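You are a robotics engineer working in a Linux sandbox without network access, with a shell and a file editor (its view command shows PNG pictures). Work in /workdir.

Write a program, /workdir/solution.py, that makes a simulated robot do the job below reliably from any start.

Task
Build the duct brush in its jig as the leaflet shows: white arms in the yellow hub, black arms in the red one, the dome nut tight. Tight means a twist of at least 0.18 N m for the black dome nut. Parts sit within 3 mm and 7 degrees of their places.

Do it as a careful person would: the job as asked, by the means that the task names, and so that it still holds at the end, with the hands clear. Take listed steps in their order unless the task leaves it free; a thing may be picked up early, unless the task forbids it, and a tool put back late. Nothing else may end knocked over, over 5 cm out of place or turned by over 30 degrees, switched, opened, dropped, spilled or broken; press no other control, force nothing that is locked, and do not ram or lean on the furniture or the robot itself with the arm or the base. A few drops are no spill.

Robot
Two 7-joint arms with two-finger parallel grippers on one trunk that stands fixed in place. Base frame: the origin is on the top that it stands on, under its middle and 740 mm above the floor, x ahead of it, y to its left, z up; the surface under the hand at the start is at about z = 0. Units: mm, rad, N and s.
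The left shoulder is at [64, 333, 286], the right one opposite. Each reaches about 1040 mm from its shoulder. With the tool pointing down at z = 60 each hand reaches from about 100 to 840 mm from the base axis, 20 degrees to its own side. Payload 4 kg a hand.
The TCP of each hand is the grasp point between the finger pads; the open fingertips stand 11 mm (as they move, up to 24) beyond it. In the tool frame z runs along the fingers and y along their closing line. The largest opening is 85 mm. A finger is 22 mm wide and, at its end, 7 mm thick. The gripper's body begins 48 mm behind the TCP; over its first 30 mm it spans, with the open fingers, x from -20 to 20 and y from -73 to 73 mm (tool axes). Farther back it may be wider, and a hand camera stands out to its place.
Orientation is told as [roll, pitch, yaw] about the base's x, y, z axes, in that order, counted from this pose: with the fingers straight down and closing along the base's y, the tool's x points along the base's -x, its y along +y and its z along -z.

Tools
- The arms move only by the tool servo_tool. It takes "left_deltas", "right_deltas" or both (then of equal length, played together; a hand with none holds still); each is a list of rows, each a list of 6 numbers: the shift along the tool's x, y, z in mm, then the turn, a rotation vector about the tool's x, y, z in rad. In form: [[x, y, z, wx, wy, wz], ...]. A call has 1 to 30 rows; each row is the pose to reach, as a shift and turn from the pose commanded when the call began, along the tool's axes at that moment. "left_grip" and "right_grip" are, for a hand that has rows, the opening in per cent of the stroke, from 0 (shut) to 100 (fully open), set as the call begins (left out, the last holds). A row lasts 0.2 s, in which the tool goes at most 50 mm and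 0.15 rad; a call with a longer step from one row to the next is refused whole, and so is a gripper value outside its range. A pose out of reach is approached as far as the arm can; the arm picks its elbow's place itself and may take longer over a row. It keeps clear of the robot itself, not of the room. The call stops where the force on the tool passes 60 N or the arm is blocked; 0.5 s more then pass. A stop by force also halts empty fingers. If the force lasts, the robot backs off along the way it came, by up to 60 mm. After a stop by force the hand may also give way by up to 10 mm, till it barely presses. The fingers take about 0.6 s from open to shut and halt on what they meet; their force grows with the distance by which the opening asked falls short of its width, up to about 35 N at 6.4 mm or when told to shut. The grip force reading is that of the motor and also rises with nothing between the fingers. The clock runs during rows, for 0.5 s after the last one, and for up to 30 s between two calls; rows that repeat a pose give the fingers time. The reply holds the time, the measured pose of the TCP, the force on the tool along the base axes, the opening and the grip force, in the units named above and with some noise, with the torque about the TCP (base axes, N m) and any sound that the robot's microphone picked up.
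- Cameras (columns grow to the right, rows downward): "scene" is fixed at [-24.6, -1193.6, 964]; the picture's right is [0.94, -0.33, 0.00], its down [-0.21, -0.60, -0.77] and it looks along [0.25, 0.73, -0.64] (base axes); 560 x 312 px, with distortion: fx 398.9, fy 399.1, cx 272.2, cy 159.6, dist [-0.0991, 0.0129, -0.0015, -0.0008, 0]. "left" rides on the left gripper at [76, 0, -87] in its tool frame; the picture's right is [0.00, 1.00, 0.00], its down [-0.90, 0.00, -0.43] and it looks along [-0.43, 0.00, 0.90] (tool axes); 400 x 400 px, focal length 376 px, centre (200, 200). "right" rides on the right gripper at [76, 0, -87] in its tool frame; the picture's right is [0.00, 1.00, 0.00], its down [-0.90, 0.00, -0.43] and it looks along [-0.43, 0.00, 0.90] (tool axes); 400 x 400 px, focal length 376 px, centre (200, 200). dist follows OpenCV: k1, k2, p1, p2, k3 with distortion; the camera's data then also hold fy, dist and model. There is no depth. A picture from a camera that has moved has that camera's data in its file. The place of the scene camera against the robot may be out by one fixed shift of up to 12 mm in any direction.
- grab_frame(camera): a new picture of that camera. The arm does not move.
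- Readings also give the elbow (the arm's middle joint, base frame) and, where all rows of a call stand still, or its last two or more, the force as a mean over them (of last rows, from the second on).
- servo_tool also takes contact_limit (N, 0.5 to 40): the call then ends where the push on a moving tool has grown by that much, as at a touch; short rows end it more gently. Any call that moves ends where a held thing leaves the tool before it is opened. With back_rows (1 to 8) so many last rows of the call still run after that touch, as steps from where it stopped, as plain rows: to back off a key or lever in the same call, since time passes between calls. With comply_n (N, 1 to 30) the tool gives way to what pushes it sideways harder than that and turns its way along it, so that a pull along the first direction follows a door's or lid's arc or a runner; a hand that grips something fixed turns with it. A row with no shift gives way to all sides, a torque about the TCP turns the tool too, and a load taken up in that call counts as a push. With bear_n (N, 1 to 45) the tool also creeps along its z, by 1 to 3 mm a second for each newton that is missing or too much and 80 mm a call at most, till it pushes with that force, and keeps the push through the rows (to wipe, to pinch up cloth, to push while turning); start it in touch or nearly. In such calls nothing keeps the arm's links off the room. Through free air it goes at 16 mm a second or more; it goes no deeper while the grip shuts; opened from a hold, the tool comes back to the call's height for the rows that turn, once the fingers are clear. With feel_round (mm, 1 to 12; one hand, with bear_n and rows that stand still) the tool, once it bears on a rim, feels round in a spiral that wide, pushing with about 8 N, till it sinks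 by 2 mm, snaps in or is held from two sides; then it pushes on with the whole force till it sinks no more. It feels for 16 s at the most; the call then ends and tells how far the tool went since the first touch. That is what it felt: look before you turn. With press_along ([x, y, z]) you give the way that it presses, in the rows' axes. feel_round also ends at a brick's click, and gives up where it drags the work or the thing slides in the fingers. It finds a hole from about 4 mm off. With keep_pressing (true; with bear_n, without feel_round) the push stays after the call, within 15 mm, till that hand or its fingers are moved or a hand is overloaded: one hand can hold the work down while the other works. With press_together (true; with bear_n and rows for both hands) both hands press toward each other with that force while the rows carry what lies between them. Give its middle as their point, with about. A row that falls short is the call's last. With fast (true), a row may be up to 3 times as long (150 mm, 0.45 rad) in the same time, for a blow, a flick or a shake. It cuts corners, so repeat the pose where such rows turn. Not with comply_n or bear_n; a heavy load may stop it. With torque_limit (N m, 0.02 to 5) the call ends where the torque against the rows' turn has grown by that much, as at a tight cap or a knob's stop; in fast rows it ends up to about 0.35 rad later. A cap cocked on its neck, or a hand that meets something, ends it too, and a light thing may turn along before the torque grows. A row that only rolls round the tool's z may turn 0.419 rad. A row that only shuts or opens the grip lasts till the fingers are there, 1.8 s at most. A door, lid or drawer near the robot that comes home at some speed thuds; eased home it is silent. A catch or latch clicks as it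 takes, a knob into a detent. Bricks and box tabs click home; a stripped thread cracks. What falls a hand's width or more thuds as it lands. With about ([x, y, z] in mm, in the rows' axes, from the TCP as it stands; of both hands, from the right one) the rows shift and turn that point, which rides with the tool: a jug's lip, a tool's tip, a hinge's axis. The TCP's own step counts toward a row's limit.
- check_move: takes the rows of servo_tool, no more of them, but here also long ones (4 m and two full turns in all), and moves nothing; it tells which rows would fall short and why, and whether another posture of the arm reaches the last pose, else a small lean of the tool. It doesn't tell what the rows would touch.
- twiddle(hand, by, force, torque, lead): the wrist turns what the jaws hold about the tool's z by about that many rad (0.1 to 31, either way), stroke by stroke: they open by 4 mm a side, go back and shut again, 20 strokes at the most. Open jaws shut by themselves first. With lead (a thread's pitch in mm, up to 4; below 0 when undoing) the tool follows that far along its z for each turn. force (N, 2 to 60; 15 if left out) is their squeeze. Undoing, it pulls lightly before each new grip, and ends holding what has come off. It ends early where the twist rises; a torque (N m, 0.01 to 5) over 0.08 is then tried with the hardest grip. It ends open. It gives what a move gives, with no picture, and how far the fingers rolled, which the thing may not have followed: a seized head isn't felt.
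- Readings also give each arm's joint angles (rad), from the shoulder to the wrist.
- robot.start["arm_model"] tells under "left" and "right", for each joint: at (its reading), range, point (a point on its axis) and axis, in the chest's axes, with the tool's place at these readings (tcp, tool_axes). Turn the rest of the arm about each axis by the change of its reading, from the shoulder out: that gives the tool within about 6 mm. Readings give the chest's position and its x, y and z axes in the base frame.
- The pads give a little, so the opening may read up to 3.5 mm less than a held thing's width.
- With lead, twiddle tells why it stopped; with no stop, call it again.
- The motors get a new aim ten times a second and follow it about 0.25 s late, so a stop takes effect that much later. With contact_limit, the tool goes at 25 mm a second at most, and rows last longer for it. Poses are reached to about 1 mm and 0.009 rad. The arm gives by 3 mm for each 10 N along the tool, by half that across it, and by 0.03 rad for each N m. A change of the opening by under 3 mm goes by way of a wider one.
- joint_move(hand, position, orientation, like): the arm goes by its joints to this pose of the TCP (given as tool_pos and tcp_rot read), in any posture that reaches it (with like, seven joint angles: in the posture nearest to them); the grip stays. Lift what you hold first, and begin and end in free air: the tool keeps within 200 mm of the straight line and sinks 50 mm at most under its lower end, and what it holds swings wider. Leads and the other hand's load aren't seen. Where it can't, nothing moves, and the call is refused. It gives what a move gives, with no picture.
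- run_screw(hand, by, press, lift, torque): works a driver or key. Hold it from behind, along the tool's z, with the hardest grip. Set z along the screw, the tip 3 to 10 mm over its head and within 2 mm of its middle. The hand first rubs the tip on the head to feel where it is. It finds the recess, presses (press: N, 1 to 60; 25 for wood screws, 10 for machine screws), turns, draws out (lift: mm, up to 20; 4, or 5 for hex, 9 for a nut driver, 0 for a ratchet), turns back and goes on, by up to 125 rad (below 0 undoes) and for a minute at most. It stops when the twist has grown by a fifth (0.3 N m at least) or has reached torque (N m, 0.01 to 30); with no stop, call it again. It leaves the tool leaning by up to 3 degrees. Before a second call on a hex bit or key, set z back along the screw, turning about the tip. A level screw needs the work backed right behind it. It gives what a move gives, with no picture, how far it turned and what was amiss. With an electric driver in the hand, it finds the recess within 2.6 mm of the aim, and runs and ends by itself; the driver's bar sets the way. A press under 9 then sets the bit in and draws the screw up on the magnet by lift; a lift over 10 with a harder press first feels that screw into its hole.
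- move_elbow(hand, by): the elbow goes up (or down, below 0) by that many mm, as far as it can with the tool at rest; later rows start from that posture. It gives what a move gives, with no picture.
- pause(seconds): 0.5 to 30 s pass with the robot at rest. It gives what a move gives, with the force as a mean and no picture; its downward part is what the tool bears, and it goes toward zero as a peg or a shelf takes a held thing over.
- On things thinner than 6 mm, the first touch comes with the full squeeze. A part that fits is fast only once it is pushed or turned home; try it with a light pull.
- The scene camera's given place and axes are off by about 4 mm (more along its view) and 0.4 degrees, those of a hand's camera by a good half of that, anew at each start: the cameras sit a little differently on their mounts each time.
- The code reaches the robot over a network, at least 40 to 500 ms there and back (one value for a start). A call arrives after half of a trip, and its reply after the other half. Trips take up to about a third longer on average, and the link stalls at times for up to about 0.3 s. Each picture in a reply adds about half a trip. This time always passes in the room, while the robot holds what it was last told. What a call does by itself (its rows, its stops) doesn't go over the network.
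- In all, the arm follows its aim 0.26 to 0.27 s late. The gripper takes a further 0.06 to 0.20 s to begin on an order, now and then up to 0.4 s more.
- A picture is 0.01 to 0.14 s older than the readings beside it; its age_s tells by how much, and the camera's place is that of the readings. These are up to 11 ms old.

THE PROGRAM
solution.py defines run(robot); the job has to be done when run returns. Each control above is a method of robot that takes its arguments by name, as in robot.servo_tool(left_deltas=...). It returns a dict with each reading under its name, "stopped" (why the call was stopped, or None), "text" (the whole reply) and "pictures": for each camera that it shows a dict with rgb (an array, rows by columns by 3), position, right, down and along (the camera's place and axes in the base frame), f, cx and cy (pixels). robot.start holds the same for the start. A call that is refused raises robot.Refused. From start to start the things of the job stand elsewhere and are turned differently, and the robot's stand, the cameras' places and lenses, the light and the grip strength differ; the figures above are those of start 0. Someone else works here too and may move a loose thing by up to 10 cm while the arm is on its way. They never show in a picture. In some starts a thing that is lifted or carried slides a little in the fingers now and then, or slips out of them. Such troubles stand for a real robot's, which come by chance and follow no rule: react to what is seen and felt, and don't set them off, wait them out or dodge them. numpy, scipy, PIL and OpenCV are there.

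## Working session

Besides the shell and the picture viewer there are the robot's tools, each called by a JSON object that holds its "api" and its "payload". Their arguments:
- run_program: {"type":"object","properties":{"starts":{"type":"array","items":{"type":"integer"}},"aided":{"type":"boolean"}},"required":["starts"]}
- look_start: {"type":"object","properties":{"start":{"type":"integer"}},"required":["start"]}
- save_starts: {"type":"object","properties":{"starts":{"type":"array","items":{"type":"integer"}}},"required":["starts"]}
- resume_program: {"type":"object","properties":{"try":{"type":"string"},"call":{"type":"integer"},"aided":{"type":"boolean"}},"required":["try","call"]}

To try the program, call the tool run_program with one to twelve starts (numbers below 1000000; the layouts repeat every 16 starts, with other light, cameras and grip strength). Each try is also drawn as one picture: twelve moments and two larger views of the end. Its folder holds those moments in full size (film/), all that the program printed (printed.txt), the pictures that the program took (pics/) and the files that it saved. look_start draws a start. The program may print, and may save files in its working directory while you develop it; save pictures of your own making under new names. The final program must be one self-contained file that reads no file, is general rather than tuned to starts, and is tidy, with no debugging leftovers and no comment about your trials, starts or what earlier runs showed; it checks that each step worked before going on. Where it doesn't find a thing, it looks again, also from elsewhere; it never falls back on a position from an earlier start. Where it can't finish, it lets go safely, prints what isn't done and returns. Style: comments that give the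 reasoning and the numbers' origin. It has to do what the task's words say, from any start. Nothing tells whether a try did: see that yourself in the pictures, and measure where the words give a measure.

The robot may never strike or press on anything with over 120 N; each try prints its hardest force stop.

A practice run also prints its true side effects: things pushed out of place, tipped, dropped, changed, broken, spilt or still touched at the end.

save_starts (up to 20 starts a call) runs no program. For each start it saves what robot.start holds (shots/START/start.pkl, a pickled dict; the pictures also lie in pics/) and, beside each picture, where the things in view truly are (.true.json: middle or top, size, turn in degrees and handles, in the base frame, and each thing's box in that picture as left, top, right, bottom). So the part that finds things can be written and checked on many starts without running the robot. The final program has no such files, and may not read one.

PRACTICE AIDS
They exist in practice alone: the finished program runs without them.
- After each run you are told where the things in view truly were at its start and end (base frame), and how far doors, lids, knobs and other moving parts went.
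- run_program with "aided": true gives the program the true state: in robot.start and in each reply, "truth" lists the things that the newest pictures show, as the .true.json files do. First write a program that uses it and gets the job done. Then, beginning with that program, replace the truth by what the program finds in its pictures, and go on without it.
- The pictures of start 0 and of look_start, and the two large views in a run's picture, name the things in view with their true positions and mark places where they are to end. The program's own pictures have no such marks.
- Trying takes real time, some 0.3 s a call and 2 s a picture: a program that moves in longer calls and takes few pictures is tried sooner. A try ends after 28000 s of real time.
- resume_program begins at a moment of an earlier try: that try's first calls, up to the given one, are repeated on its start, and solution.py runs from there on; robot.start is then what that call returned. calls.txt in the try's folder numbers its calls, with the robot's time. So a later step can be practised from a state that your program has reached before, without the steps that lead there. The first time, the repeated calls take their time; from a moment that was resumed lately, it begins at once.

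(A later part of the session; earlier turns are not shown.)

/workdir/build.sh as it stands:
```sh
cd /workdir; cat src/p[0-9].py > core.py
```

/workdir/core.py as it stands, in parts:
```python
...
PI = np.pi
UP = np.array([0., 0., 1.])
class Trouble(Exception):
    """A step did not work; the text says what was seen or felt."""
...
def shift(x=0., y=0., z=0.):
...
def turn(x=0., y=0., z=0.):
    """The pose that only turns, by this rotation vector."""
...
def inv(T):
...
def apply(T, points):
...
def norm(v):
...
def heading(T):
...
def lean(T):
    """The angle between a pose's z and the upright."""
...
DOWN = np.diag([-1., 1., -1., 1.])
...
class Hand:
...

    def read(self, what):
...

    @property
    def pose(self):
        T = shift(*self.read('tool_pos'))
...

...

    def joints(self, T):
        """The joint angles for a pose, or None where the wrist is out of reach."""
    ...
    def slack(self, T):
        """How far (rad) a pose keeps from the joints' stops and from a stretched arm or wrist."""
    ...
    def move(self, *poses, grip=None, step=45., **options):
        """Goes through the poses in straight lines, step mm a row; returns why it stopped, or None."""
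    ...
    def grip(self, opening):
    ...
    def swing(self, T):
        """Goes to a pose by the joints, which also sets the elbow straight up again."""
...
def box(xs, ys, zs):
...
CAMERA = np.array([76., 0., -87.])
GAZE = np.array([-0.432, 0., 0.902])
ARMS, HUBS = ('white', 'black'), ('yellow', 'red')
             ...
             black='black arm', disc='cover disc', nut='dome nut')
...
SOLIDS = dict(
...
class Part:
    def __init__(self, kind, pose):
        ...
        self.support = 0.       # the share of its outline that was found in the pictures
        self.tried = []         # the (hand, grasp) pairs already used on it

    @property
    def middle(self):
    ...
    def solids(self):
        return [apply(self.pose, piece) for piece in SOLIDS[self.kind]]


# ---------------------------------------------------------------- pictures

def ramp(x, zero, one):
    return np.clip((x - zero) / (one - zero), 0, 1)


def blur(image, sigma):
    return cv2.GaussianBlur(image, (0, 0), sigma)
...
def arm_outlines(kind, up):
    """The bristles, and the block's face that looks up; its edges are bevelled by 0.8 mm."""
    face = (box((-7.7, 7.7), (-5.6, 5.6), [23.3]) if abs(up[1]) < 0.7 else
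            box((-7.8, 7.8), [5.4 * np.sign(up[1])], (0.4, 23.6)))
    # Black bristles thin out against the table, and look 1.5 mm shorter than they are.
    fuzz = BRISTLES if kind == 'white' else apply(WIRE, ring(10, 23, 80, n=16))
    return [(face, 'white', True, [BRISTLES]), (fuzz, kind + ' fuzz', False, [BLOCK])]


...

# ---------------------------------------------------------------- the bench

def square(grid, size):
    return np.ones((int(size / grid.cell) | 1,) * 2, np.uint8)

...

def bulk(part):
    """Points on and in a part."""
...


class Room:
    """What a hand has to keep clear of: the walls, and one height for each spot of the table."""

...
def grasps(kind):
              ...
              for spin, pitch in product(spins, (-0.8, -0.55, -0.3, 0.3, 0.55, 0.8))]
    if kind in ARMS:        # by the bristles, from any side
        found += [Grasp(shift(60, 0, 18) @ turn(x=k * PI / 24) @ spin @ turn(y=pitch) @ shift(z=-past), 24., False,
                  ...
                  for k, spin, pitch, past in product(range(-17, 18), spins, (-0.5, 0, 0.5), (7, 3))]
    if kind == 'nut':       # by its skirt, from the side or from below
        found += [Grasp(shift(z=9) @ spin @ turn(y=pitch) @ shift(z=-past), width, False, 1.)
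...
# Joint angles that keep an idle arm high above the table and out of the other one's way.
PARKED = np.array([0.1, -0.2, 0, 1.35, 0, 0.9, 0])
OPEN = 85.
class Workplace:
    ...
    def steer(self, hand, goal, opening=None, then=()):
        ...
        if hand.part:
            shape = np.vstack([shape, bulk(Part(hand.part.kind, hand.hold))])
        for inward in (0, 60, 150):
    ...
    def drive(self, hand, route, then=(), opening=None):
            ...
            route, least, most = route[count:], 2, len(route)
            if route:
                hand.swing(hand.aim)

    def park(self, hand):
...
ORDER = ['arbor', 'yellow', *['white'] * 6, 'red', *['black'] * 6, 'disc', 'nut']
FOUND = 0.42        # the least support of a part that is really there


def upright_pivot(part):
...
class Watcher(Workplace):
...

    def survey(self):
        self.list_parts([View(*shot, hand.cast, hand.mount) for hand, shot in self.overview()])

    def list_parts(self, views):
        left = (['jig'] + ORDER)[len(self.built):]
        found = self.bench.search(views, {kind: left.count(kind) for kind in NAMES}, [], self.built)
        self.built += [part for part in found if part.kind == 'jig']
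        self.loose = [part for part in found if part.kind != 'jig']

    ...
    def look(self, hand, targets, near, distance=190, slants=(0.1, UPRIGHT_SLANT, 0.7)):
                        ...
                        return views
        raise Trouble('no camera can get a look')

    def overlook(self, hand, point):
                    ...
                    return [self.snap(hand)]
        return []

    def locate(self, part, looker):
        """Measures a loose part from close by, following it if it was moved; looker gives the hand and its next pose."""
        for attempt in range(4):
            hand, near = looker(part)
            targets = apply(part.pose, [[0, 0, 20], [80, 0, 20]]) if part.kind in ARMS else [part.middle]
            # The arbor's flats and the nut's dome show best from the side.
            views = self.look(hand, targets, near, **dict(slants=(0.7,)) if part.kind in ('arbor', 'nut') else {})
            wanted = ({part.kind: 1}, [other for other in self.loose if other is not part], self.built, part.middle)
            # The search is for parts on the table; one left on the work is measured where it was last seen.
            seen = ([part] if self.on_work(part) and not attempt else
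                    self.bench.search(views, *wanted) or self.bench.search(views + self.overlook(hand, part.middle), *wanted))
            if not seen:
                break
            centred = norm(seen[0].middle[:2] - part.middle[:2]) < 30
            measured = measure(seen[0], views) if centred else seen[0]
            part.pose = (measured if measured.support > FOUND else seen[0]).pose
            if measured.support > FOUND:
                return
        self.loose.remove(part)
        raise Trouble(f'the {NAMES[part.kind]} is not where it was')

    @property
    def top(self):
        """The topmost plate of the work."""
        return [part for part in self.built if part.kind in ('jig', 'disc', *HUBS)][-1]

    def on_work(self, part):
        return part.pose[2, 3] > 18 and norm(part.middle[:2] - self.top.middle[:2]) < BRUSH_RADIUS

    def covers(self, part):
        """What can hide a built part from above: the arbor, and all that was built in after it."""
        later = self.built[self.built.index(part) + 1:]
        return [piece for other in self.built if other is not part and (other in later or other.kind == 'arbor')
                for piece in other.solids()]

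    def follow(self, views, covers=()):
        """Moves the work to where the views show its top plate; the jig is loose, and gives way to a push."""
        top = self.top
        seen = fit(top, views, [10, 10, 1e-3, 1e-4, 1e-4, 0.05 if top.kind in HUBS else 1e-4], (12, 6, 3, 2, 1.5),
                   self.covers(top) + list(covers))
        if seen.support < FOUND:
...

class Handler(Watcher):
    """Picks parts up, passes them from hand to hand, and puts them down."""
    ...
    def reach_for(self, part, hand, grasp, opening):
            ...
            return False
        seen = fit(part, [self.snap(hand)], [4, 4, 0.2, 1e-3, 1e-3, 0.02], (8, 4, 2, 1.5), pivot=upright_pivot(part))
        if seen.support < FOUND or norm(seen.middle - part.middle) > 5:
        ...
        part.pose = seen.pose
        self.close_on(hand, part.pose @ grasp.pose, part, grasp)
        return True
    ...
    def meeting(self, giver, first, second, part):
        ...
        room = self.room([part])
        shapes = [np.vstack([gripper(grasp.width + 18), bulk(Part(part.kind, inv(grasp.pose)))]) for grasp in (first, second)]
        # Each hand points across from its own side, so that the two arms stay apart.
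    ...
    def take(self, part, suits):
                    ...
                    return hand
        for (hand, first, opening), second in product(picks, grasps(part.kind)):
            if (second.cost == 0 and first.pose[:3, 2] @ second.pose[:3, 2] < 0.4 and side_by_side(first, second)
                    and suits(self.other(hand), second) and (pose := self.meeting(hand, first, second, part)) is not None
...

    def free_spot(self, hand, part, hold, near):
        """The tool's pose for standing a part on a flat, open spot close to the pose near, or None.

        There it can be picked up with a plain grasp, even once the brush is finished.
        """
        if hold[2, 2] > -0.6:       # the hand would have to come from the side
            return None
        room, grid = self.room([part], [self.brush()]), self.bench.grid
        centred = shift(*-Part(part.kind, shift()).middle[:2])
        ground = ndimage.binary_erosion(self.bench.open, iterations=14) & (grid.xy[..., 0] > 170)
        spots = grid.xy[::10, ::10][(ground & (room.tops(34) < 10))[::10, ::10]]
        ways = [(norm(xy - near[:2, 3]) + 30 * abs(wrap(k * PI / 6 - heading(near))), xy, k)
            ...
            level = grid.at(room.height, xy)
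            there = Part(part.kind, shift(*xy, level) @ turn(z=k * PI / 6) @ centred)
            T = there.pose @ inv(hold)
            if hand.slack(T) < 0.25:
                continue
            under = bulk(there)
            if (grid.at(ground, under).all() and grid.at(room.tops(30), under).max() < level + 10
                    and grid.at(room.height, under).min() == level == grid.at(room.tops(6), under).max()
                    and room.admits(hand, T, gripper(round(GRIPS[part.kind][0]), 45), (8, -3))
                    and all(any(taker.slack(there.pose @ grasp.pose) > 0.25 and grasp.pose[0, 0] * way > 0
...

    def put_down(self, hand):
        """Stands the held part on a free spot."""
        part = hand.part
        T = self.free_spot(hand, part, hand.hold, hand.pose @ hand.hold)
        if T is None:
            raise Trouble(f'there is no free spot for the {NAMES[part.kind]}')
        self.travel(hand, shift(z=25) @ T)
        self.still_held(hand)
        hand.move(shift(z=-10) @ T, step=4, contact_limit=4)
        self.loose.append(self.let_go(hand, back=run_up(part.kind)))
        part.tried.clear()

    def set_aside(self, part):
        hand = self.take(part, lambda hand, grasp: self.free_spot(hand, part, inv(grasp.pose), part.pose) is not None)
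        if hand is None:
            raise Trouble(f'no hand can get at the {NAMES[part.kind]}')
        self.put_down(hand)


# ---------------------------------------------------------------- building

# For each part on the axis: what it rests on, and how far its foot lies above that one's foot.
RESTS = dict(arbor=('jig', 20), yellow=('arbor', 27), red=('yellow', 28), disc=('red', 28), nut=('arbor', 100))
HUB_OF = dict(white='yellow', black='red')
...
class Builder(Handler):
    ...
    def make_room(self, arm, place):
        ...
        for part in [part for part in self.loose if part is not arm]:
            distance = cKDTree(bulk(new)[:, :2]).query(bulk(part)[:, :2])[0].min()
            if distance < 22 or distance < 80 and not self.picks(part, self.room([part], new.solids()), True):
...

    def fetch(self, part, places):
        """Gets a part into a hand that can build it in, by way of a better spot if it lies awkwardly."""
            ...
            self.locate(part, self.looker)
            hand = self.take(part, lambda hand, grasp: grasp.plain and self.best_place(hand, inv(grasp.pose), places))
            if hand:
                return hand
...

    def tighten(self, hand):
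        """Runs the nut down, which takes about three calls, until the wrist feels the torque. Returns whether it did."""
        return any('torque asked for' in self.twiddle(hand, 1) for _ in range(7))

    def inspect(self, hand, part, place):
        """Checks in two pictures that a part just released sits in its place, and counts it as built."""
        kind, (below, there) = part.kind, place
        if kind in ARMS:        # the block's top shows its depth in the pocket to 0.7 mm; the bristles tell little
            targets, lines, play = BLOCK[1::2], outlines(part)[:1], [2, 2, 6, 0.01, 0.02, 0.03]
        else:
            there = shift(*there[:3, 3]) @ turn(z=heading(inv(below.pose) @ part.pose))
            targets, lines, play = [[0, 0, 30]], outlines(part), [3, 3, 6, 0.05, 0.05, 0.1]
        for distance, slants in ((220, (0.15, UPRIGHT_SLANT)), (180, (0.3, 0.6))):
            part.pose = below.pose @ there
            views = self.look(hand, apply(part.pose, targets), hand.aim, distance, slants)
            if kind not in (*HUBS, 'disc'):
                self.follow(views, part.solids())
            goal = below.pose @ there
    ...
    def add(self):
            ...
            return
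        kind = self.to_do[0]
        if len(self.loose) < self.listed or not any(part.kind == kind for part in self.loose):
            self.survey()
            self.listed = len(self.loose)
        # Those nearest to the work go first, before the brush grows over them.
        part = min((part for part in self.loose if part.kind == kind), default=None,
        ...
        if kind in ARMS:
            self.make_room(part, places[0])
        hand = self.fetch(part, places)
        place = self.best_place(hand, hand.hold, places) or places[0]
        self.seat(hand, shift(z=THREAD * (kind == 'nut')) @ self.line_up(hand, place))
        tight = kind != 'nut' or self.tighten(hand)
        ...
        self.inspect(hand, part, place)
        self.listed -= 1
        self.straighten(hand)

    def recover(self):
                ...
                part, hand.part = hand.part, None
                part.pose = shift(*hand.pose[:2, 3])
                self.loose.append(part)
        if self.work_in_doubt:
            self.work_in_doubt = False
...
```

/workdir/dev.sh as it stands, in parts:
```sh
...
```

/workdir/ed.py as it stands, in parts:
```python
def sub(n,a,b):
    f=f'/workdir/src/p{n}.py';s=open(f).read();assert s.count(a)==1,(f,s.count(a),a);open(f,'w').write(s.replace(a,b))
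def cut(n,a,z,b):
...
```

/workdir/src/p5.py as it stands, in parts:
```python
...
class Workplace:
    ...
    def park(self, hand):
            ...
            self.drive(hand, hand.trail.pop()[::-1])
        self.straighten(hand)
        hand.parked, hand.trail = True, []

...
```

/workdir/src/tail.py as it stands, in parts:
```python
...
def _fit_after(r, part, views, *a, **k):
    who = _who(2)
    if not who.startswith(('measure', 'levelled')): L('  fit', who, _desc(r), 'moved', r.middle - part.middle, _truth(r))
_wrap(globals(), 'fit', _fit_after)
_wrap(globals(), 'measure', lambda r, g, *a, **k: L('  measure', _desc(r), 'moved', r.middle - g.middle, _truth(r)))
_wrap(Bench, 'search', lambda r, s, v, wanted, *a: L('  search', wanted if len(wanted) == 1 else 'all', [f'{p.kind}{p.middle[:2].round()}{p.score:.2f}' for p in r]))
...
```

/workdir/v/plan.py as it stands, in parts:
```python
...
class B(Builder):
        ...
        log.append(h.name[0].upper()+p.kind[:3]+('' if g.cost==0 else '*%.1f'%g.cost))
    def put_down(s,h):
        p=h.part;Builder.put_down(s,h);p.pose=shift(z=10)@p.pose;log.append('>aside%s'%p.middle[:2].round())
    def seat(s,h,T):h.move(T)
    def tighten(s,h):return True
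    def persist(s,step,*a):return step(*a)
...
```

```bash
cd /workdir && cp -r src v/src_bak2 && python - <<'E'
from ed import *
# ---- parking
sub(5,"PARKED = np.array([0.1, -0.2, 0, 1.35, 0, 0.9, 0])","PARKED = np.array([0.1, 0.05, 0, 0.8, 0, 1.8, 0])")
sub(5,"""            if route:
                hand.swing(hand.aim)
""","""            if route:       # with the upper arm upright, a joint move on the spot changes nothing
                hand.swing(route[0] if len(route) > 1 else hand.aim)
""")
# ---- parts
sub(2,"""        self.tried = []         # the (hand, grasp) pairs already used on it
""","""        self.tried = []         # the (hand, grasp) pairs already used on it
        self.astray = False     # it fell, or lies among other things, and its pose is only roughly known
""")
sub(2,"""        return [apply(self.pose, piece) for piece in SOLIDS[self.kind]]
""","""        return [apply(self.pose, piece) for piece in SOLIDS[self.kind]]

    def bulk(self):
        \"\"\"Points on and in the part.\"\"\"
        return np.vstack([piece * s + piece.mean(0) * (1 - s) for piece in self.solids() for s in (1, 0.6, 0.2)])

    def distance(self, other):
        \"\"\"The gap between two parts, seen from above.\"\"\"
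        return cKDTree(self.bulk()[:, :2]).query(other.bulk()[:, :2])[0].min()
""")
cut(4,"def bulk(part):","class Room:","")
import re
for n in (5,6,7):
    f=f'src/p{n}.py';s=open(f).read()
    s=s.replace("bulk(Part(hand.part.kind, hand.hold))","Part(hand.part.kind, hand.hold).bulk()").replace("bulk(Part(part.kind, inv(grasp.pose)))","Part(part.kind, inv(grasp.pose)).bulk()")
    s=s.replace("cKDTree(bulk(new)[:, :2]).query(bulk(part)[:, :2])[0].min()","new.distance(part)")
    s=re.sub(r"(?<![.\w])bulk\((\w+)\)",r"\1.bulk()",s);open(f,'w').write(s)
cut(3,"    face = (box((-7.7","    # Black bristles","""    spans, axis = [(-7.7, 7.7), (-5.6, 5.6), (0.4, 23.6)], np.abs(up).argmax()
    spans[axis] = [((-7.4, 7.4), (-5.4, 5.4), (0.7, 23.3))[axis][int(up[axis] > 0)]]
""")
sub(3,"return [(face, 'white', True, [BRISTLES]), (fuzz,","return [(box(*spans), 'white', True, [BRISTLES]), (fuzz,")
sub(3,"""

# ---------------------------------------------------------------- the bench
""","""

# The map in which each kind of part shows.
COLOURS = dict(jig='blue', arbor='white', yellow='yellow', red='red', white='white', black='black', disc='grey', nut='black')


def carve(colour, views, grid, levels, known):
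    \"\"\"For each spot in space, the views that show this colour there less twice those that do not.

    A view has no say where a known part stands before the spot, or shows the same colour behind it.
    \"\"\"
    votes = np.zeros((len(levels), *grid.blank().shape), np.float32)
    pieces = [(piece, np.inf if COLOURS[part.kind] == colour else piece[:, 2].max()) for part in known for piece in part.solids()]
    for view in views:
        vote = (3 * ramp(blur(view.maps[colour], 1.5), 0.15, 0.55) - 2) * view.free
        for i in range(len(levels))[::-1]:
            vote *= view.beside([piece for piece, top in pieces if levels[i] < top <= np.r_[levels, np.inf][i + 1]], 2)
            votes[i] += grid.lay(view, vote, levels[i])
    for i, z in enumerate(levels):
        for piece, _ in pieces:
            if piece[:, 2].min() + 2 < z < piece[:, 2].max() - 2:
                votes[i][grid.footprint(piece)] = -2
    return votes


def spot_astray(kind, views, around, known):
    \"\"\"A part at any height and slant within 190 mm of a point, apart from the known ones; or None.\"\"\"
    grid, levels = Grid(around[:2] - 190, around[:2] + 190, 3.), np.arange(0., 160, 3)
    votes = carve(COLOURS[kind], views, grid, levels, known).clip(-2, 3)
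    cloud = np.argwhere(ndimage.gaussian_filter(votes, 1) > 0.8)[:, ::-1] * 3. + [*grid.low, 0]
    if not len(cloud):
        return None
    # Poses are drawn at random, then ever closer round the best, for the most votes on the part's largest piece.
    piece = SOLIDS[kind][dict(white=1, black=1, arbor=2).get(kind, 0)]
    random, centre = np.random.default_rng(0), piece.mean(0)
    a, b = (piece[random.integers(len(piece), size=150)] - centre for _ in range(2))
    body = 0.9 * (a + (b - a) * random.random((150, 1)))
    places, turns = cloud[random.integers(len(cloud), size=3000)], Rotation.random(3000, random)
    for spread in 0.7 ** np.arange(9):
        cells = (np.einsum('nij,kj->ink', turns.as_matrix(), body) + (places - [*grid.low, 0]).T[..., None]) / 3
        scores = ndimage.map_coordinates(votes, cells[::-1], order=1, cval=-2).mean(1)
        best = np.argsort(-scores)[:60].repeat(30)
        pose = shift(*places[best[0]]) @ turn(*turns[best[0]].as_rotvec())
        places = places[best] + random.normal(0, 8 * spread, (len(best), 3))
        turns = Rotation.from_rotvec(random.normal(0, 0.4 * spread, (len(best), 3))) * turns[best]
    if scores.max() < 0.4:
        return None
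    # That leaves open which way round it lies, which the edges have to tell.
    covers = [piece for part in known for piece in part.solids() if piece[:, 2].mean() > pose[2, 3]]
    if kind == 'nut':
        return measure(Part(kind, shift(*pose[:3, 3] - centre)), views, covers)
    if kind in ARMS:
        ways = [pose @ turn(z=end) @ turn(x=k * PI / 4) for end, k in product((0, PI), range(8))]
    elif kind == 'arbor':
        ways = [pose @ turn(x=end) for end in (0, PI)]
    else:
        ways = [shift(*pose[:3, 3]) @ turn(z=k * PI / 4) @ turn(y=tilt) for k, tilt in product(range(8), (0.2, 0.6))]
        return max((measure(Part(kind, way @ shift(*-centre)), views, covers) for way in ways), key=lambda part: part.support)
    fits = [fit(Part(kind, way @ shift(*-centre)), views, [4, 2, 2, 0.1, 0.03, 0.03], covers=covers, pivot=shift(*centre))
            for way in ways]
    return max(fits, key=lambda part: part.support)


# ---------------------------------------------------------------- the bench
""")
# ---- grasps
cut(4,"    if kind in ARMS:        # by the bristles","    if kind == 'nut':       # by its skirt","""    if kind in ARMS:        # by the bristles, from any side; best by their middle, and square to the wire
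        for (x, pitch), k, spin, past in product([*product((36, 60, 76), (-0.5, 0, 0.5)), (70, 1), (76, 1.4)],
                                                 range(24), spins, (7, 3)):
            tips = shift(x, 0, 18) @ turn(x=k * PI / 12) @ turn(y=pitch) @ spin @ shift(z=-past)
            found.append(Grasp(tips, 24., False, 1.7 + abs(pitch) - past / 10 + abs(x - 60) / 30))
""")
# ---- looking
cut(5,"    def survey(self):","    def list_parts","""    def survey(self):
        self.list_parts([View(*shot, hand.cast, hand.mount) for hand, shot in self.overview()])
        left = ORDER[len(self.built) - 1:]
        for kind in dict.fromkeys(left):    # what is not on the table may lie on the work or under it
            if sum(part.kind == kind for part in self.loose) < left.count(kind) and self.hunt(part := Part(kind, self.top.pose)):
                self.loose.append(part)

""")
sub(5,"""        \"\"\"Two views of these points from 0.55 rad or more apart, taken as close as may be to the pose near.\"\"\"""",
"""        \"\"\"Two views of these points from 0.55 rad or more apart, as close as may be to the pose near; or none.\"\"\"""")
sub(5,"""        raise Trouble('no camera can get a look')
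""","""        return []
""")
cut(5,"    def locate(self","    @property\n    def top","""    def locate(self, part, looker):
        \"\"\"Measures a loose part from close by, following it if it was moved; looker gives the hand and its next pose.\"\"\"
        for _ in range(4):
            hand, near = looker(part)
            targets = apply(part.pose, [[0, 0, 20], [80, 0, 20]]) if part.kind in ARMS else [part.middle]
            # The arbor's flats and the nut's dome show best from the side.
            views = self.look(hand, targets, near, **dict(slants=(0.7,)) if part.kind in ('arbor', 'nut') else {})
            if not views:
                break
            wanted = ({part.kind: 1}, [other for other in self.loose if other is not part], self.built, part.middle)
            # The search is for parts on the table; one left on the work is measured where it was last seen.
            seen = ([part] if self.on_work(part) else
                    self.bench.search(views, *wanted) or self.bench.search(views + self.overlook(hand, part.middle), *wanted))
            if not seen:
                break
            centred = norm(seen[0].middle[:2] - part.middle[:2]) < 30
            measured = measure(seen[0], views) if centred else seen[0]
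            part.pose = (measured if measured.support > SURE else seen[0]).pose
            if measured.support > SURE:
                part.astray = False
                return
            if seen[0] is part:
                break
        if not self.hunt(part):
            self.loose.remove(part)
            raise Trouble(f'the {NAMES[part.kind]} is not where it was')

    def hunt(self, part):
        \"\"\"Looks from all sides for a part that may lie on or under other things. Returns whether it was found.\"\"\"
        room, views = Room(self.bench, []), []
        for hand, slant in product(sorted(self.hands, key=lambda hand: hand.parked), (0.7, 0.4, 0.1)):
            poses = room.viewpoints(hand, [[*part.middle[:2], 60]], (340,), (slant,))
            for T in sorted(poses, key=lambda T: hand.joints(T)[6]):
                if all(view.pose[:3, 2] @ T[:3, :3] @ GAZE < np.cos(0.5) for view in views) and self.gets_to(hand, T, OPEN):
                    views.append(self.snap(hand))
        self.follow(views)
        seen = spot_astray(part.kind, views, part.middle, [other for other in self.loose + self.built if other is not part])
        if seen:
            part.pose, part.astray = seen.pose, True
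        return seen is not None

""")
sub(5,"""FOUND = 0.42        # the least support of a part that is really there
""","""FOUND = 0.42        # the least support of a part that is really there
SURE = 0.55         # and that of one whose pose is right
""")
# ---- handling
cut(6,"        seen = fit(part, [self.snap(hand)]","        self.close_on(hand, part.pose","""        if not part.astray:
            seen = fit(part, [self.snap(hand)], [4, 4, 0.2, 1e-3, 1e-3, 0.02], (8, 4, 2, 1.5), pivot=upright_pivot(part))
            if seen.support < FOUND or norm(seen.middle - part.middle) > 5:
                part.tried.pop()
                raise Trouble(f'the {NAMES[part.kind]} no longer lies under the hand')
            part.pose = seen.pose
""")
sub(6,"""        for (hand, first, opening), second in product(picks, grasps(part.kind)):
""","""        for (hand, first, opening), second in product([] if part.astray else picks, grasps(part.kind)):
""")
cut(6,"    def free_spot(","        ground = ndimage","""    def free_spot(self, hand, part, hold, near):
        \"\"\"The tool's pose for putting a part on a flat, open spot close to the pose near, or None.

        Held from above, the part is stood up; else it is laid down as it hangs from a hand that points down.
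        Stood there, it can be picked up with a plain grasp, even once the brush is finished.
        \"\"\"
        room, grid = self.room([part], [self.brush()]), self.bench.grid
        centred = shift(*-Part(part.kind, shift()).middle[:2])
        rest = Part(part.kind, shift() if from_above(hold) else turn(z=-heading(DOWN @ hold)) @ DOWN @ hold)
        rest = shift(*-rest.middle[:2], -rest.bulk()[:, 2].min()) @ rest.pose
""")
sub(6,"""            there = Part(part.kind, shift(*xy, level) @ turn(z=k * PI / 6) @ centred)
            T = there.pose @ inv(hold)
            if hand.slack(T) < 0.25:
                continue
            under = there.bulk()
""","""            spot = shift(*xy, level) @ turn(z=k * PI / 6)
            there, T = Part(part.kind, spot @ centred), spot @ rest @ inv(hold)
            if hand.slack(T) < 0.25:
                continue
            under = Part(part.kind, spot @ rest).bulk()
""")
sub(6,"room.admits(hand, T, gripper(round(GRIPS[part.kind][0]), 45), (8, -3))","room.admits(hand, shift(z=4) @ T, gripper(round(GRIPS[part.kind][0]), 45), (8, 0))")
sub(6,"""class Handler(Watcher):""","""def from_above(hold):
    return hold[2, 2] < -0.6


class Handler(Watcher):""")
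cut(6,"    def put_down(",None,"""    def put_down(self, hand):
        \"\"\"Puts the held part on a free spot.\"\"\"
        part = hand.part
        T = self.free_spot(hand, part, hand.hold, hand.pose @ hand.hold)
        if T is None:
            raise Trouble(f'there is no free spot for the {NAMES[part.kind]}')
        self.travel(hand, shift(z=25) @ T)
        self.still_held(hand)
        hand.move(shift(z=-12) @ T, step=4, contact_limit=4)
        self.loose.append(self.let_go(hand, back=run_up(part.kind)))
        if from_above(hand.hold):
            part.tried.clear()

    def set_aside(self, part):
        \"\"\"Stands a part on a free spot, or at least lays it there.\"\"\"
        for stand in (True, False):
            hand = self.take(part, lambda hand, grasp: from_above(inv(grasp.pose)) == stand
                             and self.free_spot(hand, part, inv(grasp.pose), part.pose) is not None)
            if hand:
                return self.put_down(hand)
        part.astray = True
        raise Trouble(f'no hand can get at the {NAMES[part.kind]}')
""")
# ---- building
sub(7,"""            hand = self.take(part, lambda hand, grasp: grasp.plain and self.best_place(hand, inv(grasp.pose), places))
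""","""            if part.astray:
                raise Trouble(f'the {NAMES[part.kind]} does not lie free')
            hand = self.take(part, lambda hand, grasp: grasp.plain and self.best_place(hand, inv(grasp.pose), places))
""")
sub(7,"""    def fetch(self, part, places):""","""    def can_pick(self, part):
        room = self.room([part])
        return bool(self.picks(part, room, True) or self.picks(part, room, False))

    def rescue(self, part):
        \"\"\"Gets a stray part to where it lies free, first taking away what is in the way, be it of the work.\"\"\"
        for _ in ORDER:
            self.locate(part, self.looker)
            if self.can_pick(part):
                if not part.astray and part.distance(Part('jig', self.built[0].pose)) > BRUSH_RADIUS - 50:
                    return
                self.set_aside(part)
                continue
            others = [other for other in self.loose if other is not part and other.distance(part) < 30]
            if norm(part.middle[:2] - self.top.middle[:2]) < BRUSH_RADIUS + 80:
                others += [other for other in self.built[1:] if other.kind == self.built[-1].kind]
            other = min(filter(self.can_pick, others), key=part.distance, default=None)
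            if other is None:
                break
            part.astray = True
            if other in self.built:
                self.unbuild(other)
            else:
                self.locate(other, self.looker)
            self.set_aside(other)
        raise Trouble(f'no hand can get at the {NAMES[part.kind]}')

    def unbuild(self, part):
        self.built.remove(part)
        self.loose.append(part)
        self.listed += 1
        part.astray = True

    def fetch(self, part, places):""")
cut(7,"    def tighten(","    def inspect(","""    def tighten(self, hand):
        \"\"\"Runs the nut down, which takes about three calls, until the wrist feels the torque. Returns whether it did.\"\"\"
        # A nut that sits askew in the fingers would be levered off the thread; so it is gripped anew, from straight above.
        if lean(hand.pose @ DOWN) > 0.05 or abs(inv(hand.hold)[:2, 3]).max() > 3:
            grasp, foot = grasps('nut')[0], (hand.pose @ hand.hold)[:3, 3]
            hand.grip(grasp.width + 10)
            hand.move(shift(*foot) @ turn(z=heading(hand.pose @ DOWN)) @ grasp.pose, step=3, contact_limit=5)
            hand.hold = inv(grasp.pose)
        level = hand.pose[2, 3]
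        for _ in range(7):
            if 'torque asked for' in self.twiddle(hand, 1):
                return True
            if hand.pose[2, 3] > level + 1.5 or not self.holds(hand):
                break
        return False

""")
sub(7,"""        kind = self.to_do[0]
        if len(self.loose) < self.listed or not any(part.kind == kind for part in self.loose):
            self.survey()
            self.listed = len(self.loose)
""","""        if len(self.loose) < self.listed or not any(part.kind == self.to_do[0] for part in self.loose):
            self.survey()
            self.listed = len(self.loose)
        while strays := [part for part in self.loose if part.astray]:
            self.rescue(max(strays, key=lambda part: part.middle[2]))
        kind = self.to_do[0]
""")
sub(7,"""                part.pose = shift(*hand.pose[:2, 3])
                self.loose.append(part)
""","""                part.pose, part.astray = shift(*hand.pose[:2, 3]), True
                self.loose.append(part)
                hand.grip(hand.grasp.width + 9)
""")
E
sh dev.sh; cat v/plan.py | head -60; grep -n "self.look(" src/*.py
```

```text
import sys; sys.path.insert(0,'/workdir')
from dv import *
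import core,traceback
W=pickle.load(open('data/worlds.pkl','rb'))
class Fake:
    class Refused(Exception):pass
    def __init__(s,i): s.start=pickle.load(open(f'shots/{i}/start.pkl','rb'));s.rows=0;s.calls=0
    def setp(s,h,T,q):
        e=h.chain(q)[0];h=h.name;s.j3=max(s.j3,abs(q[2]))
        return {h+'_tool_pos':T[:3,3],h+'_tcp_rot':Rotation.from_matrix((T@DOWN)[:3,:3]).as_euler('xyz'),h+'_joint angles':q,h+'_elbow':e,'stopped':None}
    j3=0;wall=999;swings=0;lim=9
    def follow(s,h,poses):
        q=np.array(h.read('joint angles'))
        for T in poses:
          for _ in range(2):
            *frames,tool=h.frames(q)
            axes=[f[:3,:3]@a for f,a in zip(frames,h.axes)]
            J=np.array([[*np.cross(a,tool[:3,3]-f[:3,3]),*a] for f,a in zip(frames,axes)])
            q=q+np.linalg.pinv(J.T)@np.r_[T[:3,3]-tool[:3,3],rotvec(T@inv(tool))]
          e=h.chain(q)[0];w=W[s.b.i][3];s.wall=min(s.wall,w[2]-e[1],e[1]-w[1])
          if s.b.bench.table is not None:s.lim=min(s.lim,(q-h.range[:,0]).min(),(h.range[:,1]-q).min())
        return q
    def servo_tool(s,**k):
        h=[h for h in s.b.hands if h.name+'_deltas' in k][0];r=k[h.name+'_deltas'];s.rows+=len(r);s.calls+=1
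        P=[h.aim@shift(*x[:3])@turn(*x[3:]) for x in r];o=s.setp(h,P[-1],s.follow(h,P))
        if h.name+'_grip' in k:o[h.name+'_gripper_width']=max(k[h.name+'_grip']*.85,s.w)
        return o
    def check_move(s,**k):s.calls+=.3;return dict(text='')
    def joint_move(s,hand,position,orientation,like):
        T=shift(*position);T[:3,:3]=Rotation.from_euler('xyz',orientation).as_matrix();s.swings+=1;return s.setp([h for h in s.b.hands if h.name==hand][0],T@DOWN,np.array(like))
def fakefit(part,*a,**k):
    p=Part(part.kind,part.pose);p.support=1;return p
core.fit=fakefit;core.measure=fakefit
class B(Builder):
    def snap(s,h):
        class V:tool=h.pose;pose=h.pose@turn(y=-.447)
        return V
    def first_survey(s):
        for hand in s.hands[::-1]:
            for y,(x,slant) in product((110,330),((230,.3),(520,0.))):s.travel(hand,aiming((x,hand.side*y,0),480/np.cos(slant),PI,slant),OPEN)
        b=s.bench;b.height,b.table,b.open,b.walls,P=W[s.i];P=[Part(*p) for p in P]
        s.built=[p for p in P if p.kind=='jig'];s.loose=[p for p in P if p.kind!='jig']
        b.search=lambda views,wanted,loose,built,around:[Part(s.cur.kind,s.cur.pose)]
    def locate(s,p,l):s.cur=p;Builder.locate(s,p,l)
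    def find_work(s,h):s.look_at_work(h);log.append('JIG->%s'%s.built[0].middle[:2].round())
    def close_on(s,h,T,p,g):
        s.link.robot.w=g.width;Builder.close_on(h,T,p,g)
        log.append(h.name[0].upper()+p.kind[:3]+('' if g.cost==0 else '*%.1f'%g.cost))
    def put_down(s,h):
        p=h.part;Builder.put_down(s,h);p.pose=shift(z=10)@p.pose;log.append('>aside%s'%p.middle[:2].round())
    def seat(s,h,T):h.move(T)
    def tighten(s,h):return True
    def persist(s,step,*a):return step(*a)
for i in map(int,sys.argv[1:]) if sys.argv[1:] else range(16):
    log=[];r=Fake(i);r.w=0;b=B(r);b.i=i;r.b=b;t=time.process_time()
    try:b.build()
    except Trouble as e:
        p=b.cur;print('  cur',desc(p),p.pose[:3,3],'walls',b.bench.walls,[(h.name,h.aim[:3,3]) for h in b.hands]);rooms=b.room([p])
        for pl in(True,False):print('  picks',[(h.name,round(g.cost,1),o) for h,g,o in b.picks(p,rooms,pl)][:8])
        for h,room in [(h,rooms) for h in b.hands]:
src/p5.py:211:            views = self.look(hand, targets, near, **dict(slants=(0.7,)) if part.kind in ('arbor', 'nut') else {})
src/p5.py:271:        return self.look(hand, [apply(self.top.pose, [0, 0, 30])], hand.aim, 220, (0.15, UPRIGHT_SLANT))
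src/p7.py:222:            views = self.look(hand, apply(part.pose, targets), hand.aim, distance, slants)
```

```bash
cd /workdir && python - <<'E'
from ed import *
sub(5,"""SURE = 0.55         # and that of one whose pose is right
""","")
cut(5,"        for _ in range(4):\n            hand, near = looker","            hand, near = looker","""        last_seen = part.pose
        # After three grasps that came to nothing, it does not lie as these views suggest.
        for _ in range(4 if len(part.tried) < 3 else 0):
""")
s=open('src/p5.py').read().replace('SURE','FOUND');open('src/p5.py','w').write(s)
sub(5,"""        if not self.hunt(part):
            self.loose""","""        part.pose = last_seen
        if not self.hunt(part):
            self.loose""")
sub(6,"                part.tried.pop()\n","")
sub(6,"""        if from_above(hand.hold):
            part.tried.clear()
""","""        part.tried.clear()
""")
sub(4,"""    if kind == 'nut':       # by its skirt""","""        found += [Grasp(shift(z=12) @ turn(y=pitch) @ spin @ shift(z=-2), width, False, 2.5)      # by the block's back or foot
                  for pitch, spin in product((-1.2, -1.7, -2.2, -2.7, PI), spins)]
    if kind == 'nut':       # by its skirt""")
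sub(7,"""                if not part.astray and part.distance(Part('jig', self.built[0].pose)) > BRUSH_RADIUS - 50:
""","""                if not part.astray:
""")
cut(7,"    def inspect(","    @property\n    def to_do","""    def inspect(self, hand, part, place, views=()):
        \"\"\"Checks that a part sits in its place, in the views given or in new ones, and counts it as built. Returns the views.\"\"\"
        kind, (below, there) = part.kind, place
        if kind in ARMS:        # the block's top shows its depth in the pocket to 0.7 mm; the bristles tell little
            targets, lines, play = BLOCK[1::2], arm_outlines(kind, UP)[:1], [2, 2, 6, 0.01, 0.02, 0.03]
        else:
            there = shift(*there[:3, 3]) @ turn(z=heading(inv(below.pose) @ part.pose))
            targets, lines, play = [[0, 0, 30]], outlines(part), [3, 3, 6, 0.05, 0.05, 0.1]
        for sight in [None] * bool(views) + [(220, (0.15, UPRIGHT_SLANT)), (180, (0.3, 0.6))]:
            part.pose = below.pose @ there
            if sight:
                views = self.look(hand, apply(part.pose, targets), hand.aim, *sight)
            if kind not in (*HUBS, 'disc'):
                self.follow(views, part.solids())
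            goal = below.pose @ there
            seen = fit(Part(kind, goal), views, play, (8, 4, 2, 1.5), [] if kind in ('arbor', 'nut') else self.built[1].solids(), lines)
            off, part.pose = seen.pose[:3, 3] - goal[:3, 3], seen.pose
            if seen.support > FOUND and abs(off[2]) < 2.2 and norm(off[:2]) < 5 and lean(seen.pose) < 0.1:
                # The disc has play on the arbor; the other parts show where the whole work is.
                part.pose, part.astray = shift(*off[:2] * (kind == 'disc')) @ goal, False
                self.loose.remove(part)
                self.built.append(part)
                self.listed -= 1
                if kind in HUBS:
                    self.follow(views)
                return views
        raise Trouble(f'the {NAMES[kind]} does not sit in its place')

    def review_arms(self):
        \"\"\"Checks the last six arms once more before a plate covers them.\"\"\"
        hand = min(self.hands, key=lambda hand: hand.parked)
        views = self.look_at_work(hand)
        if not self.follow(views):
            self.find_work(hand)
        for arm in self.built[-6:]:
            self.unbuild(arm)
            views = self.inspect(hand, arm, (self.top, inv(self.top.pose) @ arm.pose), views)

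""")
sub(7,"""        self.listed -= 1
        self.straighten(hand)
""","""        self.straighten(hand)
""")
sub(7,"""            self.make_room(part, places[0])
""","""            self.make_room(part, places[0])
        elif self.built[-1].kind in ARMS:
            self.review_arms()
""")
E
cat >> src/tail.py <<'E'
def _near(p):
    c = [t for t in _S['truth'].values() if _kind(t['name']) == p.kind and 'centre' in t]
    if not c: return ''
    t = min(c[:16], key=lambda t: norm(np.array(t['centre']) - p.middle))
    return f" | NEAR {t['centre']} yaw {t.get('yaw')} tilt {t.get('tilt')}"
def _astray_after(r, kind, views, around, known):
    L('  ASTRAY', kind, len(views), 'views', around, _desc(r) + _near(r) if r else None)
    _S.setdefault('hunts', []).append((_S['n'], kind, list(range(len(_S['shots']) - len(views) + 1, len(_S['shots']) + 1)), around, [(p.kind, p.pose) for p in known], r and r.pose, list(_S['truth'].values())))
    _pk.dump(_S['hunts'], open('hunts.pkl', 'wb'))
_wrap(globals(), 'spot_astray', _astray_after)
_wrap(Builder, 'unbuild', None, lambda s, p: 'review' in _who(2) or L('UNBUILD', _desc(p)))
E
sed -i "s/startswith(('measure', 'levelled'))/startswith(('measure', 'levelled', 'spot_astray'))/; s/^_wrap(globals(), 'measure', lambda r, g, \*a, \*\*k: L(/_wrap(globals(), 'measure', lambda r, g, *a, **k: 'spot_astray' in _who(2) or L(/" src/tail.py
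sh dev.sh; (OMP_NUM_THREADS=1 python v/plan.py 0 1 2 3 4 5 6 7 > v/o1.txt 2>&1 &); OMP_NUM_THREADS=1 timeout 560 python v/plan.py 8 9 10 11 12 13 14 15 > v/o2.txt 2>&1; sleep 15; cut -c1-420 v/o1.txt v/o2.txt
```

```text
0 cpu 47 sim 1069 wall 101 j3 1.6 swings 12 lim 0.06 Lwhi*1.0 >aside[600,260] Lbla*0.3 >aside[560,120] Larb Ryel Rwhi*1.0 Lwhi Rwhi Rwhi >aside[240,120] Rwhi Rwhi Rwhi Lbla >aside[400,140] Lwhi Rred*0.3 >aside[ 320,-640] Rred Lbla Rbla*0.6 >aside[ 260,-340] Lbla Rbla Rbla Rbla Lbla Rdis Rnut
1 cpu 44 sim 1084 wall 163 j3 1.1 swings 15 lim 0.06 Larb Lyel*0.3 >aside[280,320] Ryel Rwhi*1.0 Lwhi Rwhi Lwhi >aside[460,300] Lwhi Lwhi*0.3 >aside[340,340] Rwhi Lwhi*0.6 >aside[280,300] Rwhi Rbla >aside[200,160] Lwhi Lred Rbla Lbla Rbla Lbla Lbla Lbla Rdis Lnut*0.3 >aside[260,340] Rnut
2 cpu 35 sim 1003 wall 193 j3 1.7 swings 6 lim 0.14 Rwhi*0.6 >aside[ 360,-560] Larb Ryel Rwhi Rwhi Rwhi Rwhi Rbla >aside[440,  0] Lwhi Lbla >aside[360, 40] Lbla >aside[ 280,-300] Rwhi Rred*0.3 >aside[ 380,-580] Rred Lbla >aside[400,180] Lbla Lbla Lbla Lbla Lbla Rbla Rdis Rnut
3 cpu 48 sim 979 wall 96 j3 1.6 swings 11 lim 0.07 Rwhi*1.0 >aside[580, 60] Rbla*1.0 >aside[400,100] Larb Ryel Lwhi Rwhi Rwhi Lwhi Lwhi Lbla >aside[580, 60] Rwhi Rred Rbla*0.3 >aside[ 340,-660] Rbla Rbla Rbla*0.6 >aside[ 300,-640] Rbla Rbla Rbla Rbla*0.3 >aside[ 300,-640] Rbla Rdis Lnut
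4 cpu 33 sim 1034 wall 73 j3 1.3 swings 10 lim 0.09 Ljig JIG->[ 378,-178] Larb*1.0 Rarb Ryel Rwhi Rwhi Rwhi Rwhi Lbla >aside[ 200,-140] Lwhi*1.0 Rwhi Rbla*0.3 >aside[ 360,-640] Rbla*0.3 >aside[ 460,-640] Rwhi Rred Lbla Rbla Lbla Lbla*0.3 >aside[220,-80] Lbla Rbla Rbla Rdis Rnut
5 cpu 40 sim 1076 wall 261 j3 1.1 swings 11 lim 0.16 Lwhi*1.0 Rwhi >aside[ 360,-140] Rbla*1.0 >aside[ 300,-220] Larb Lyel*0.3 >aside[420,600] Lyel Rwhi Rwhi Lwhi Lwhi Rwhi Rbla >aside[ 360,-120] Rbla >aside[200,100] Lwhi Lred Rbla Rbla Lbla Rbla Lbla Lbla Rdis*0.3 >aside[ 380,-220] Ldis Lnut
/workdir/core.py:247: UserWarning: Gimbal lock detected. Setting third angle to zero since it is not possible to uniquely determine all angles.
  reply = getattr(self.robot, tool)(**arguments)
6 cpu 33 sim 1009 wall 193 j3 1.5 swings 13 lim 0.09 Rarb*1.8 Lyel*0.3 >aside[580,480] Lyel Lwhi Rwhi Lwhi*0.3 >aside[340,320] Rwhi Lwhi Lwhi Rbla >aside[340,280] Lwhi Lred Lbla Lbla Lbla Rbla Lbla Lbla >aside[ 260,-320] Lbla Rdis Lnut*1.0 Rnut
7 cpu 33 sim 1001 wall 194 j3 1.0 swings 15 lim 0.08 Ljig JIG->[382, 28] Larb Lyel*0.3 >aside[580,400] Lyel Rwhi Rwhi Lwhi Rwhi Rwhi Rbla >aside[200,120] Lwhi Rred*0.3 >aside[ 280,-320] Lred Lbla Rbla Rbla*1.9 Lbla Lbla Rbla*1.0 >aside[ 220,-100] Lbla Lbla Rdis Lnut
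8 cpu 37 sim 1063 wall 184 j3 1.3 swings 9 lim 0.10 Ljig JIG->[ 376,-110] Rarb Ryel Rwhi Rwhi Rwhi Rwhi >aside[260,240] Rwhi Lbla >aside[200,-80] Lwhi Lbla >aside[ 300,-320] Lwhi Rred*0.3 >aside[ 400,-540] Rred Lbla Lbla Rbla Lbla Lbla*0.3 >aside[ 260,-360] Lbla Rnut >aside[300, 60] Rbla*0.3 >aside[ 380,-540] Rbla Rdis Rnut
9 cpu 46 sim 1080 wall 136 j3 1.1 swings 14 lim 0.05 Rwhi*1.4 >aside[560,340] Rbla*1.4 >aside[ 460,-220] Larb Lyel*0.3 >aside[280,320] Ryel Lwhi*1.0 Rwhi Lwhi Lwhi Lwhi*0.6 >aside[280,300] Rwhi Lwhi Lbla >aside[ 320,-260] Lwhi*1.5 Rwhi Rred*0.6 >aside[ 420,-500] Rred Lbla Lbla Lbla Lbla Lbla Lbla Rdis Lnut
10 cpu 33 sim 937 wall 235 j3 1.2 swings 7 lim 0.11 Ljig JIG->[376, 38] Larb Lyel*0.3 >aside[280,320] Ryel Rwhi Rwhi Rwhi Lwhi Rwhi >aside[220,140] Rwhi Lwhi Rred*0.3 >aside[ 420,-520] Rred Lbla Lbla Lbla Lbla Lbla Lbla Rdis Lnut
11 cpu 35 sim 959 wall 250 j3 1.0 swings 8 lim 0.17 Lwhi*1.0 >aside[460,240] Larb Lyel*0.3 >aside[500,480] Lyel Rwhi Lwhi Lnut*0.3 >aside[360,220] Rwhi Lwhi*1.0 >aside[560,240] Lwhi Lwhi Lbla >aside[ 200,-180] Lwhi Lred Lbla Lbla Lbla Lbla Rbla Rbla Rdis Rnut
12 cpu 41 sim 968 wall 106 j3 1.5 swings 14 lim 0.09 Lbla*2.2 >aside[300,160] Larb Lyel Lwhi Rwhi Rwhi Rwhi Rbla*0.3 >aside[ 440,-460] Rwhi*1.0 Lwhi Rwhi Rred*0.3 >aside[420,100] Rred Lbla Rbla Rbla*0.8 >aside[ 320,-680] Rbla Rbla Rbla Rbla Rdis Lnut
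13 cpu 46 sim 1081 wall 102 j3 1.4 swings 12 lim 0.08 Rwhi*0.6 >aside[400, 80] Rbla*1.0 >aside[ 460,-420] Rarb Ryel Lwhi Rwhi Rwhi Rwhi Rbla*0.6 >aside[ 400,-500] Rbla >aside[ 360,-620] Rwhi*1.0 >aside[540,200] Lwhi Lbla*0.3 >aside[340, 80] Lwhi Rred Lbla Rbla Rbla Rbla Rbla*0.6 >aside[ 380,-520] Rbla Rbla Rdis*0.3 >aside[ 420,-620] Rdis Rnut*0.3 >aside[200, 80] Rnut
14 cpu 30 sim 902 wall 186 j3 1.2 swings 5 lim 0.08 Larb Lyel Lwhi Rwhi Lwhi*0.6 >aside[280,360] Rwhi Lwhi Lwhi Lwhi*0.6 >aside[280,360] Rwhi Lred Lbla Lbla Lbla Lbla Lbla Rbla*1.0 >aside[ 420,-120] Rbla Rdis Lnut
15 cpu 45 sim 1024 wall 80 j3 1.0 swings 13 lim 0.11 Ljig JIG->[ 378,-122] Lbla*0.3 >aside[580, 60] Larb Ryel Lwhi Lwhi >aside[200,-80] Lwhi Lwhi Rwhi Lwhi Lbla >aside[ 240,-280] Lwhi Rred*0.3 >aside[ 320,-640] Rred Lbla Rbla Rbla Lbla Rbla*0.6 >aside[ 220,-260] Lbla Rbla*0.6 >aside[ 260,-660] Rbla Rdis Rnut
```

```bash
cd /workdir && cat > hook_drop.py <<'E'
_rng = np.random.default_rng(int(abs(robot.start['left_tool_pos'][0]) * 10) + SEED)
_line_up0 = Builder.line_up
_dropped = set()
def _line_up(self, hand, place):
    key = len(self.built)
    if key not in _dropped and _rng.random() < PROB.get(hand.part.kind, 0):
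        _dropped.add(key)
        came = hand.pose[:3, 3]
        raised = place[0].pose @ place[1]
        raised = shift(z=(80 if hand.part.kind == 'arbor' else HOVER) - raised[2, 3]) @ raised @ inv(hand.hold)
        eye, ray = apply(raised, CAMERA), (raised @ turn(y=np.radians(16)))[:3, :3] @ GAZE
        goal = shift(*self.top.middle - (eye + ray * (self.top.middle[2] - eye[2]) / ray[2])) @ raised
        way = came[:2] - goal[:2, 3]; way = way / norm(way) * _rng.uniform(10, 150)
        if self.gets_to(hand, shift(*way) @ goal):
            hand.move(goal, goal, goal, grip=hand.grasp.width + 10, step=max(5, norm(way) / 4))
            hand.grip(0)
            L('FORCED DROP', hand.part.kind, len(self.built), goal[:3, 3], way)
            self.still_held(hand)
    _dropped.add(key)
    return _line_up0(self, hand, place)
Builder.line_up = _line_up
E
(echo "SEED=1; PROB=dict(white=.4,black=.4,nut=.6)"; cat hook_drop.py) > hook.py; sh dev.sh
```

```text
(no output)
```

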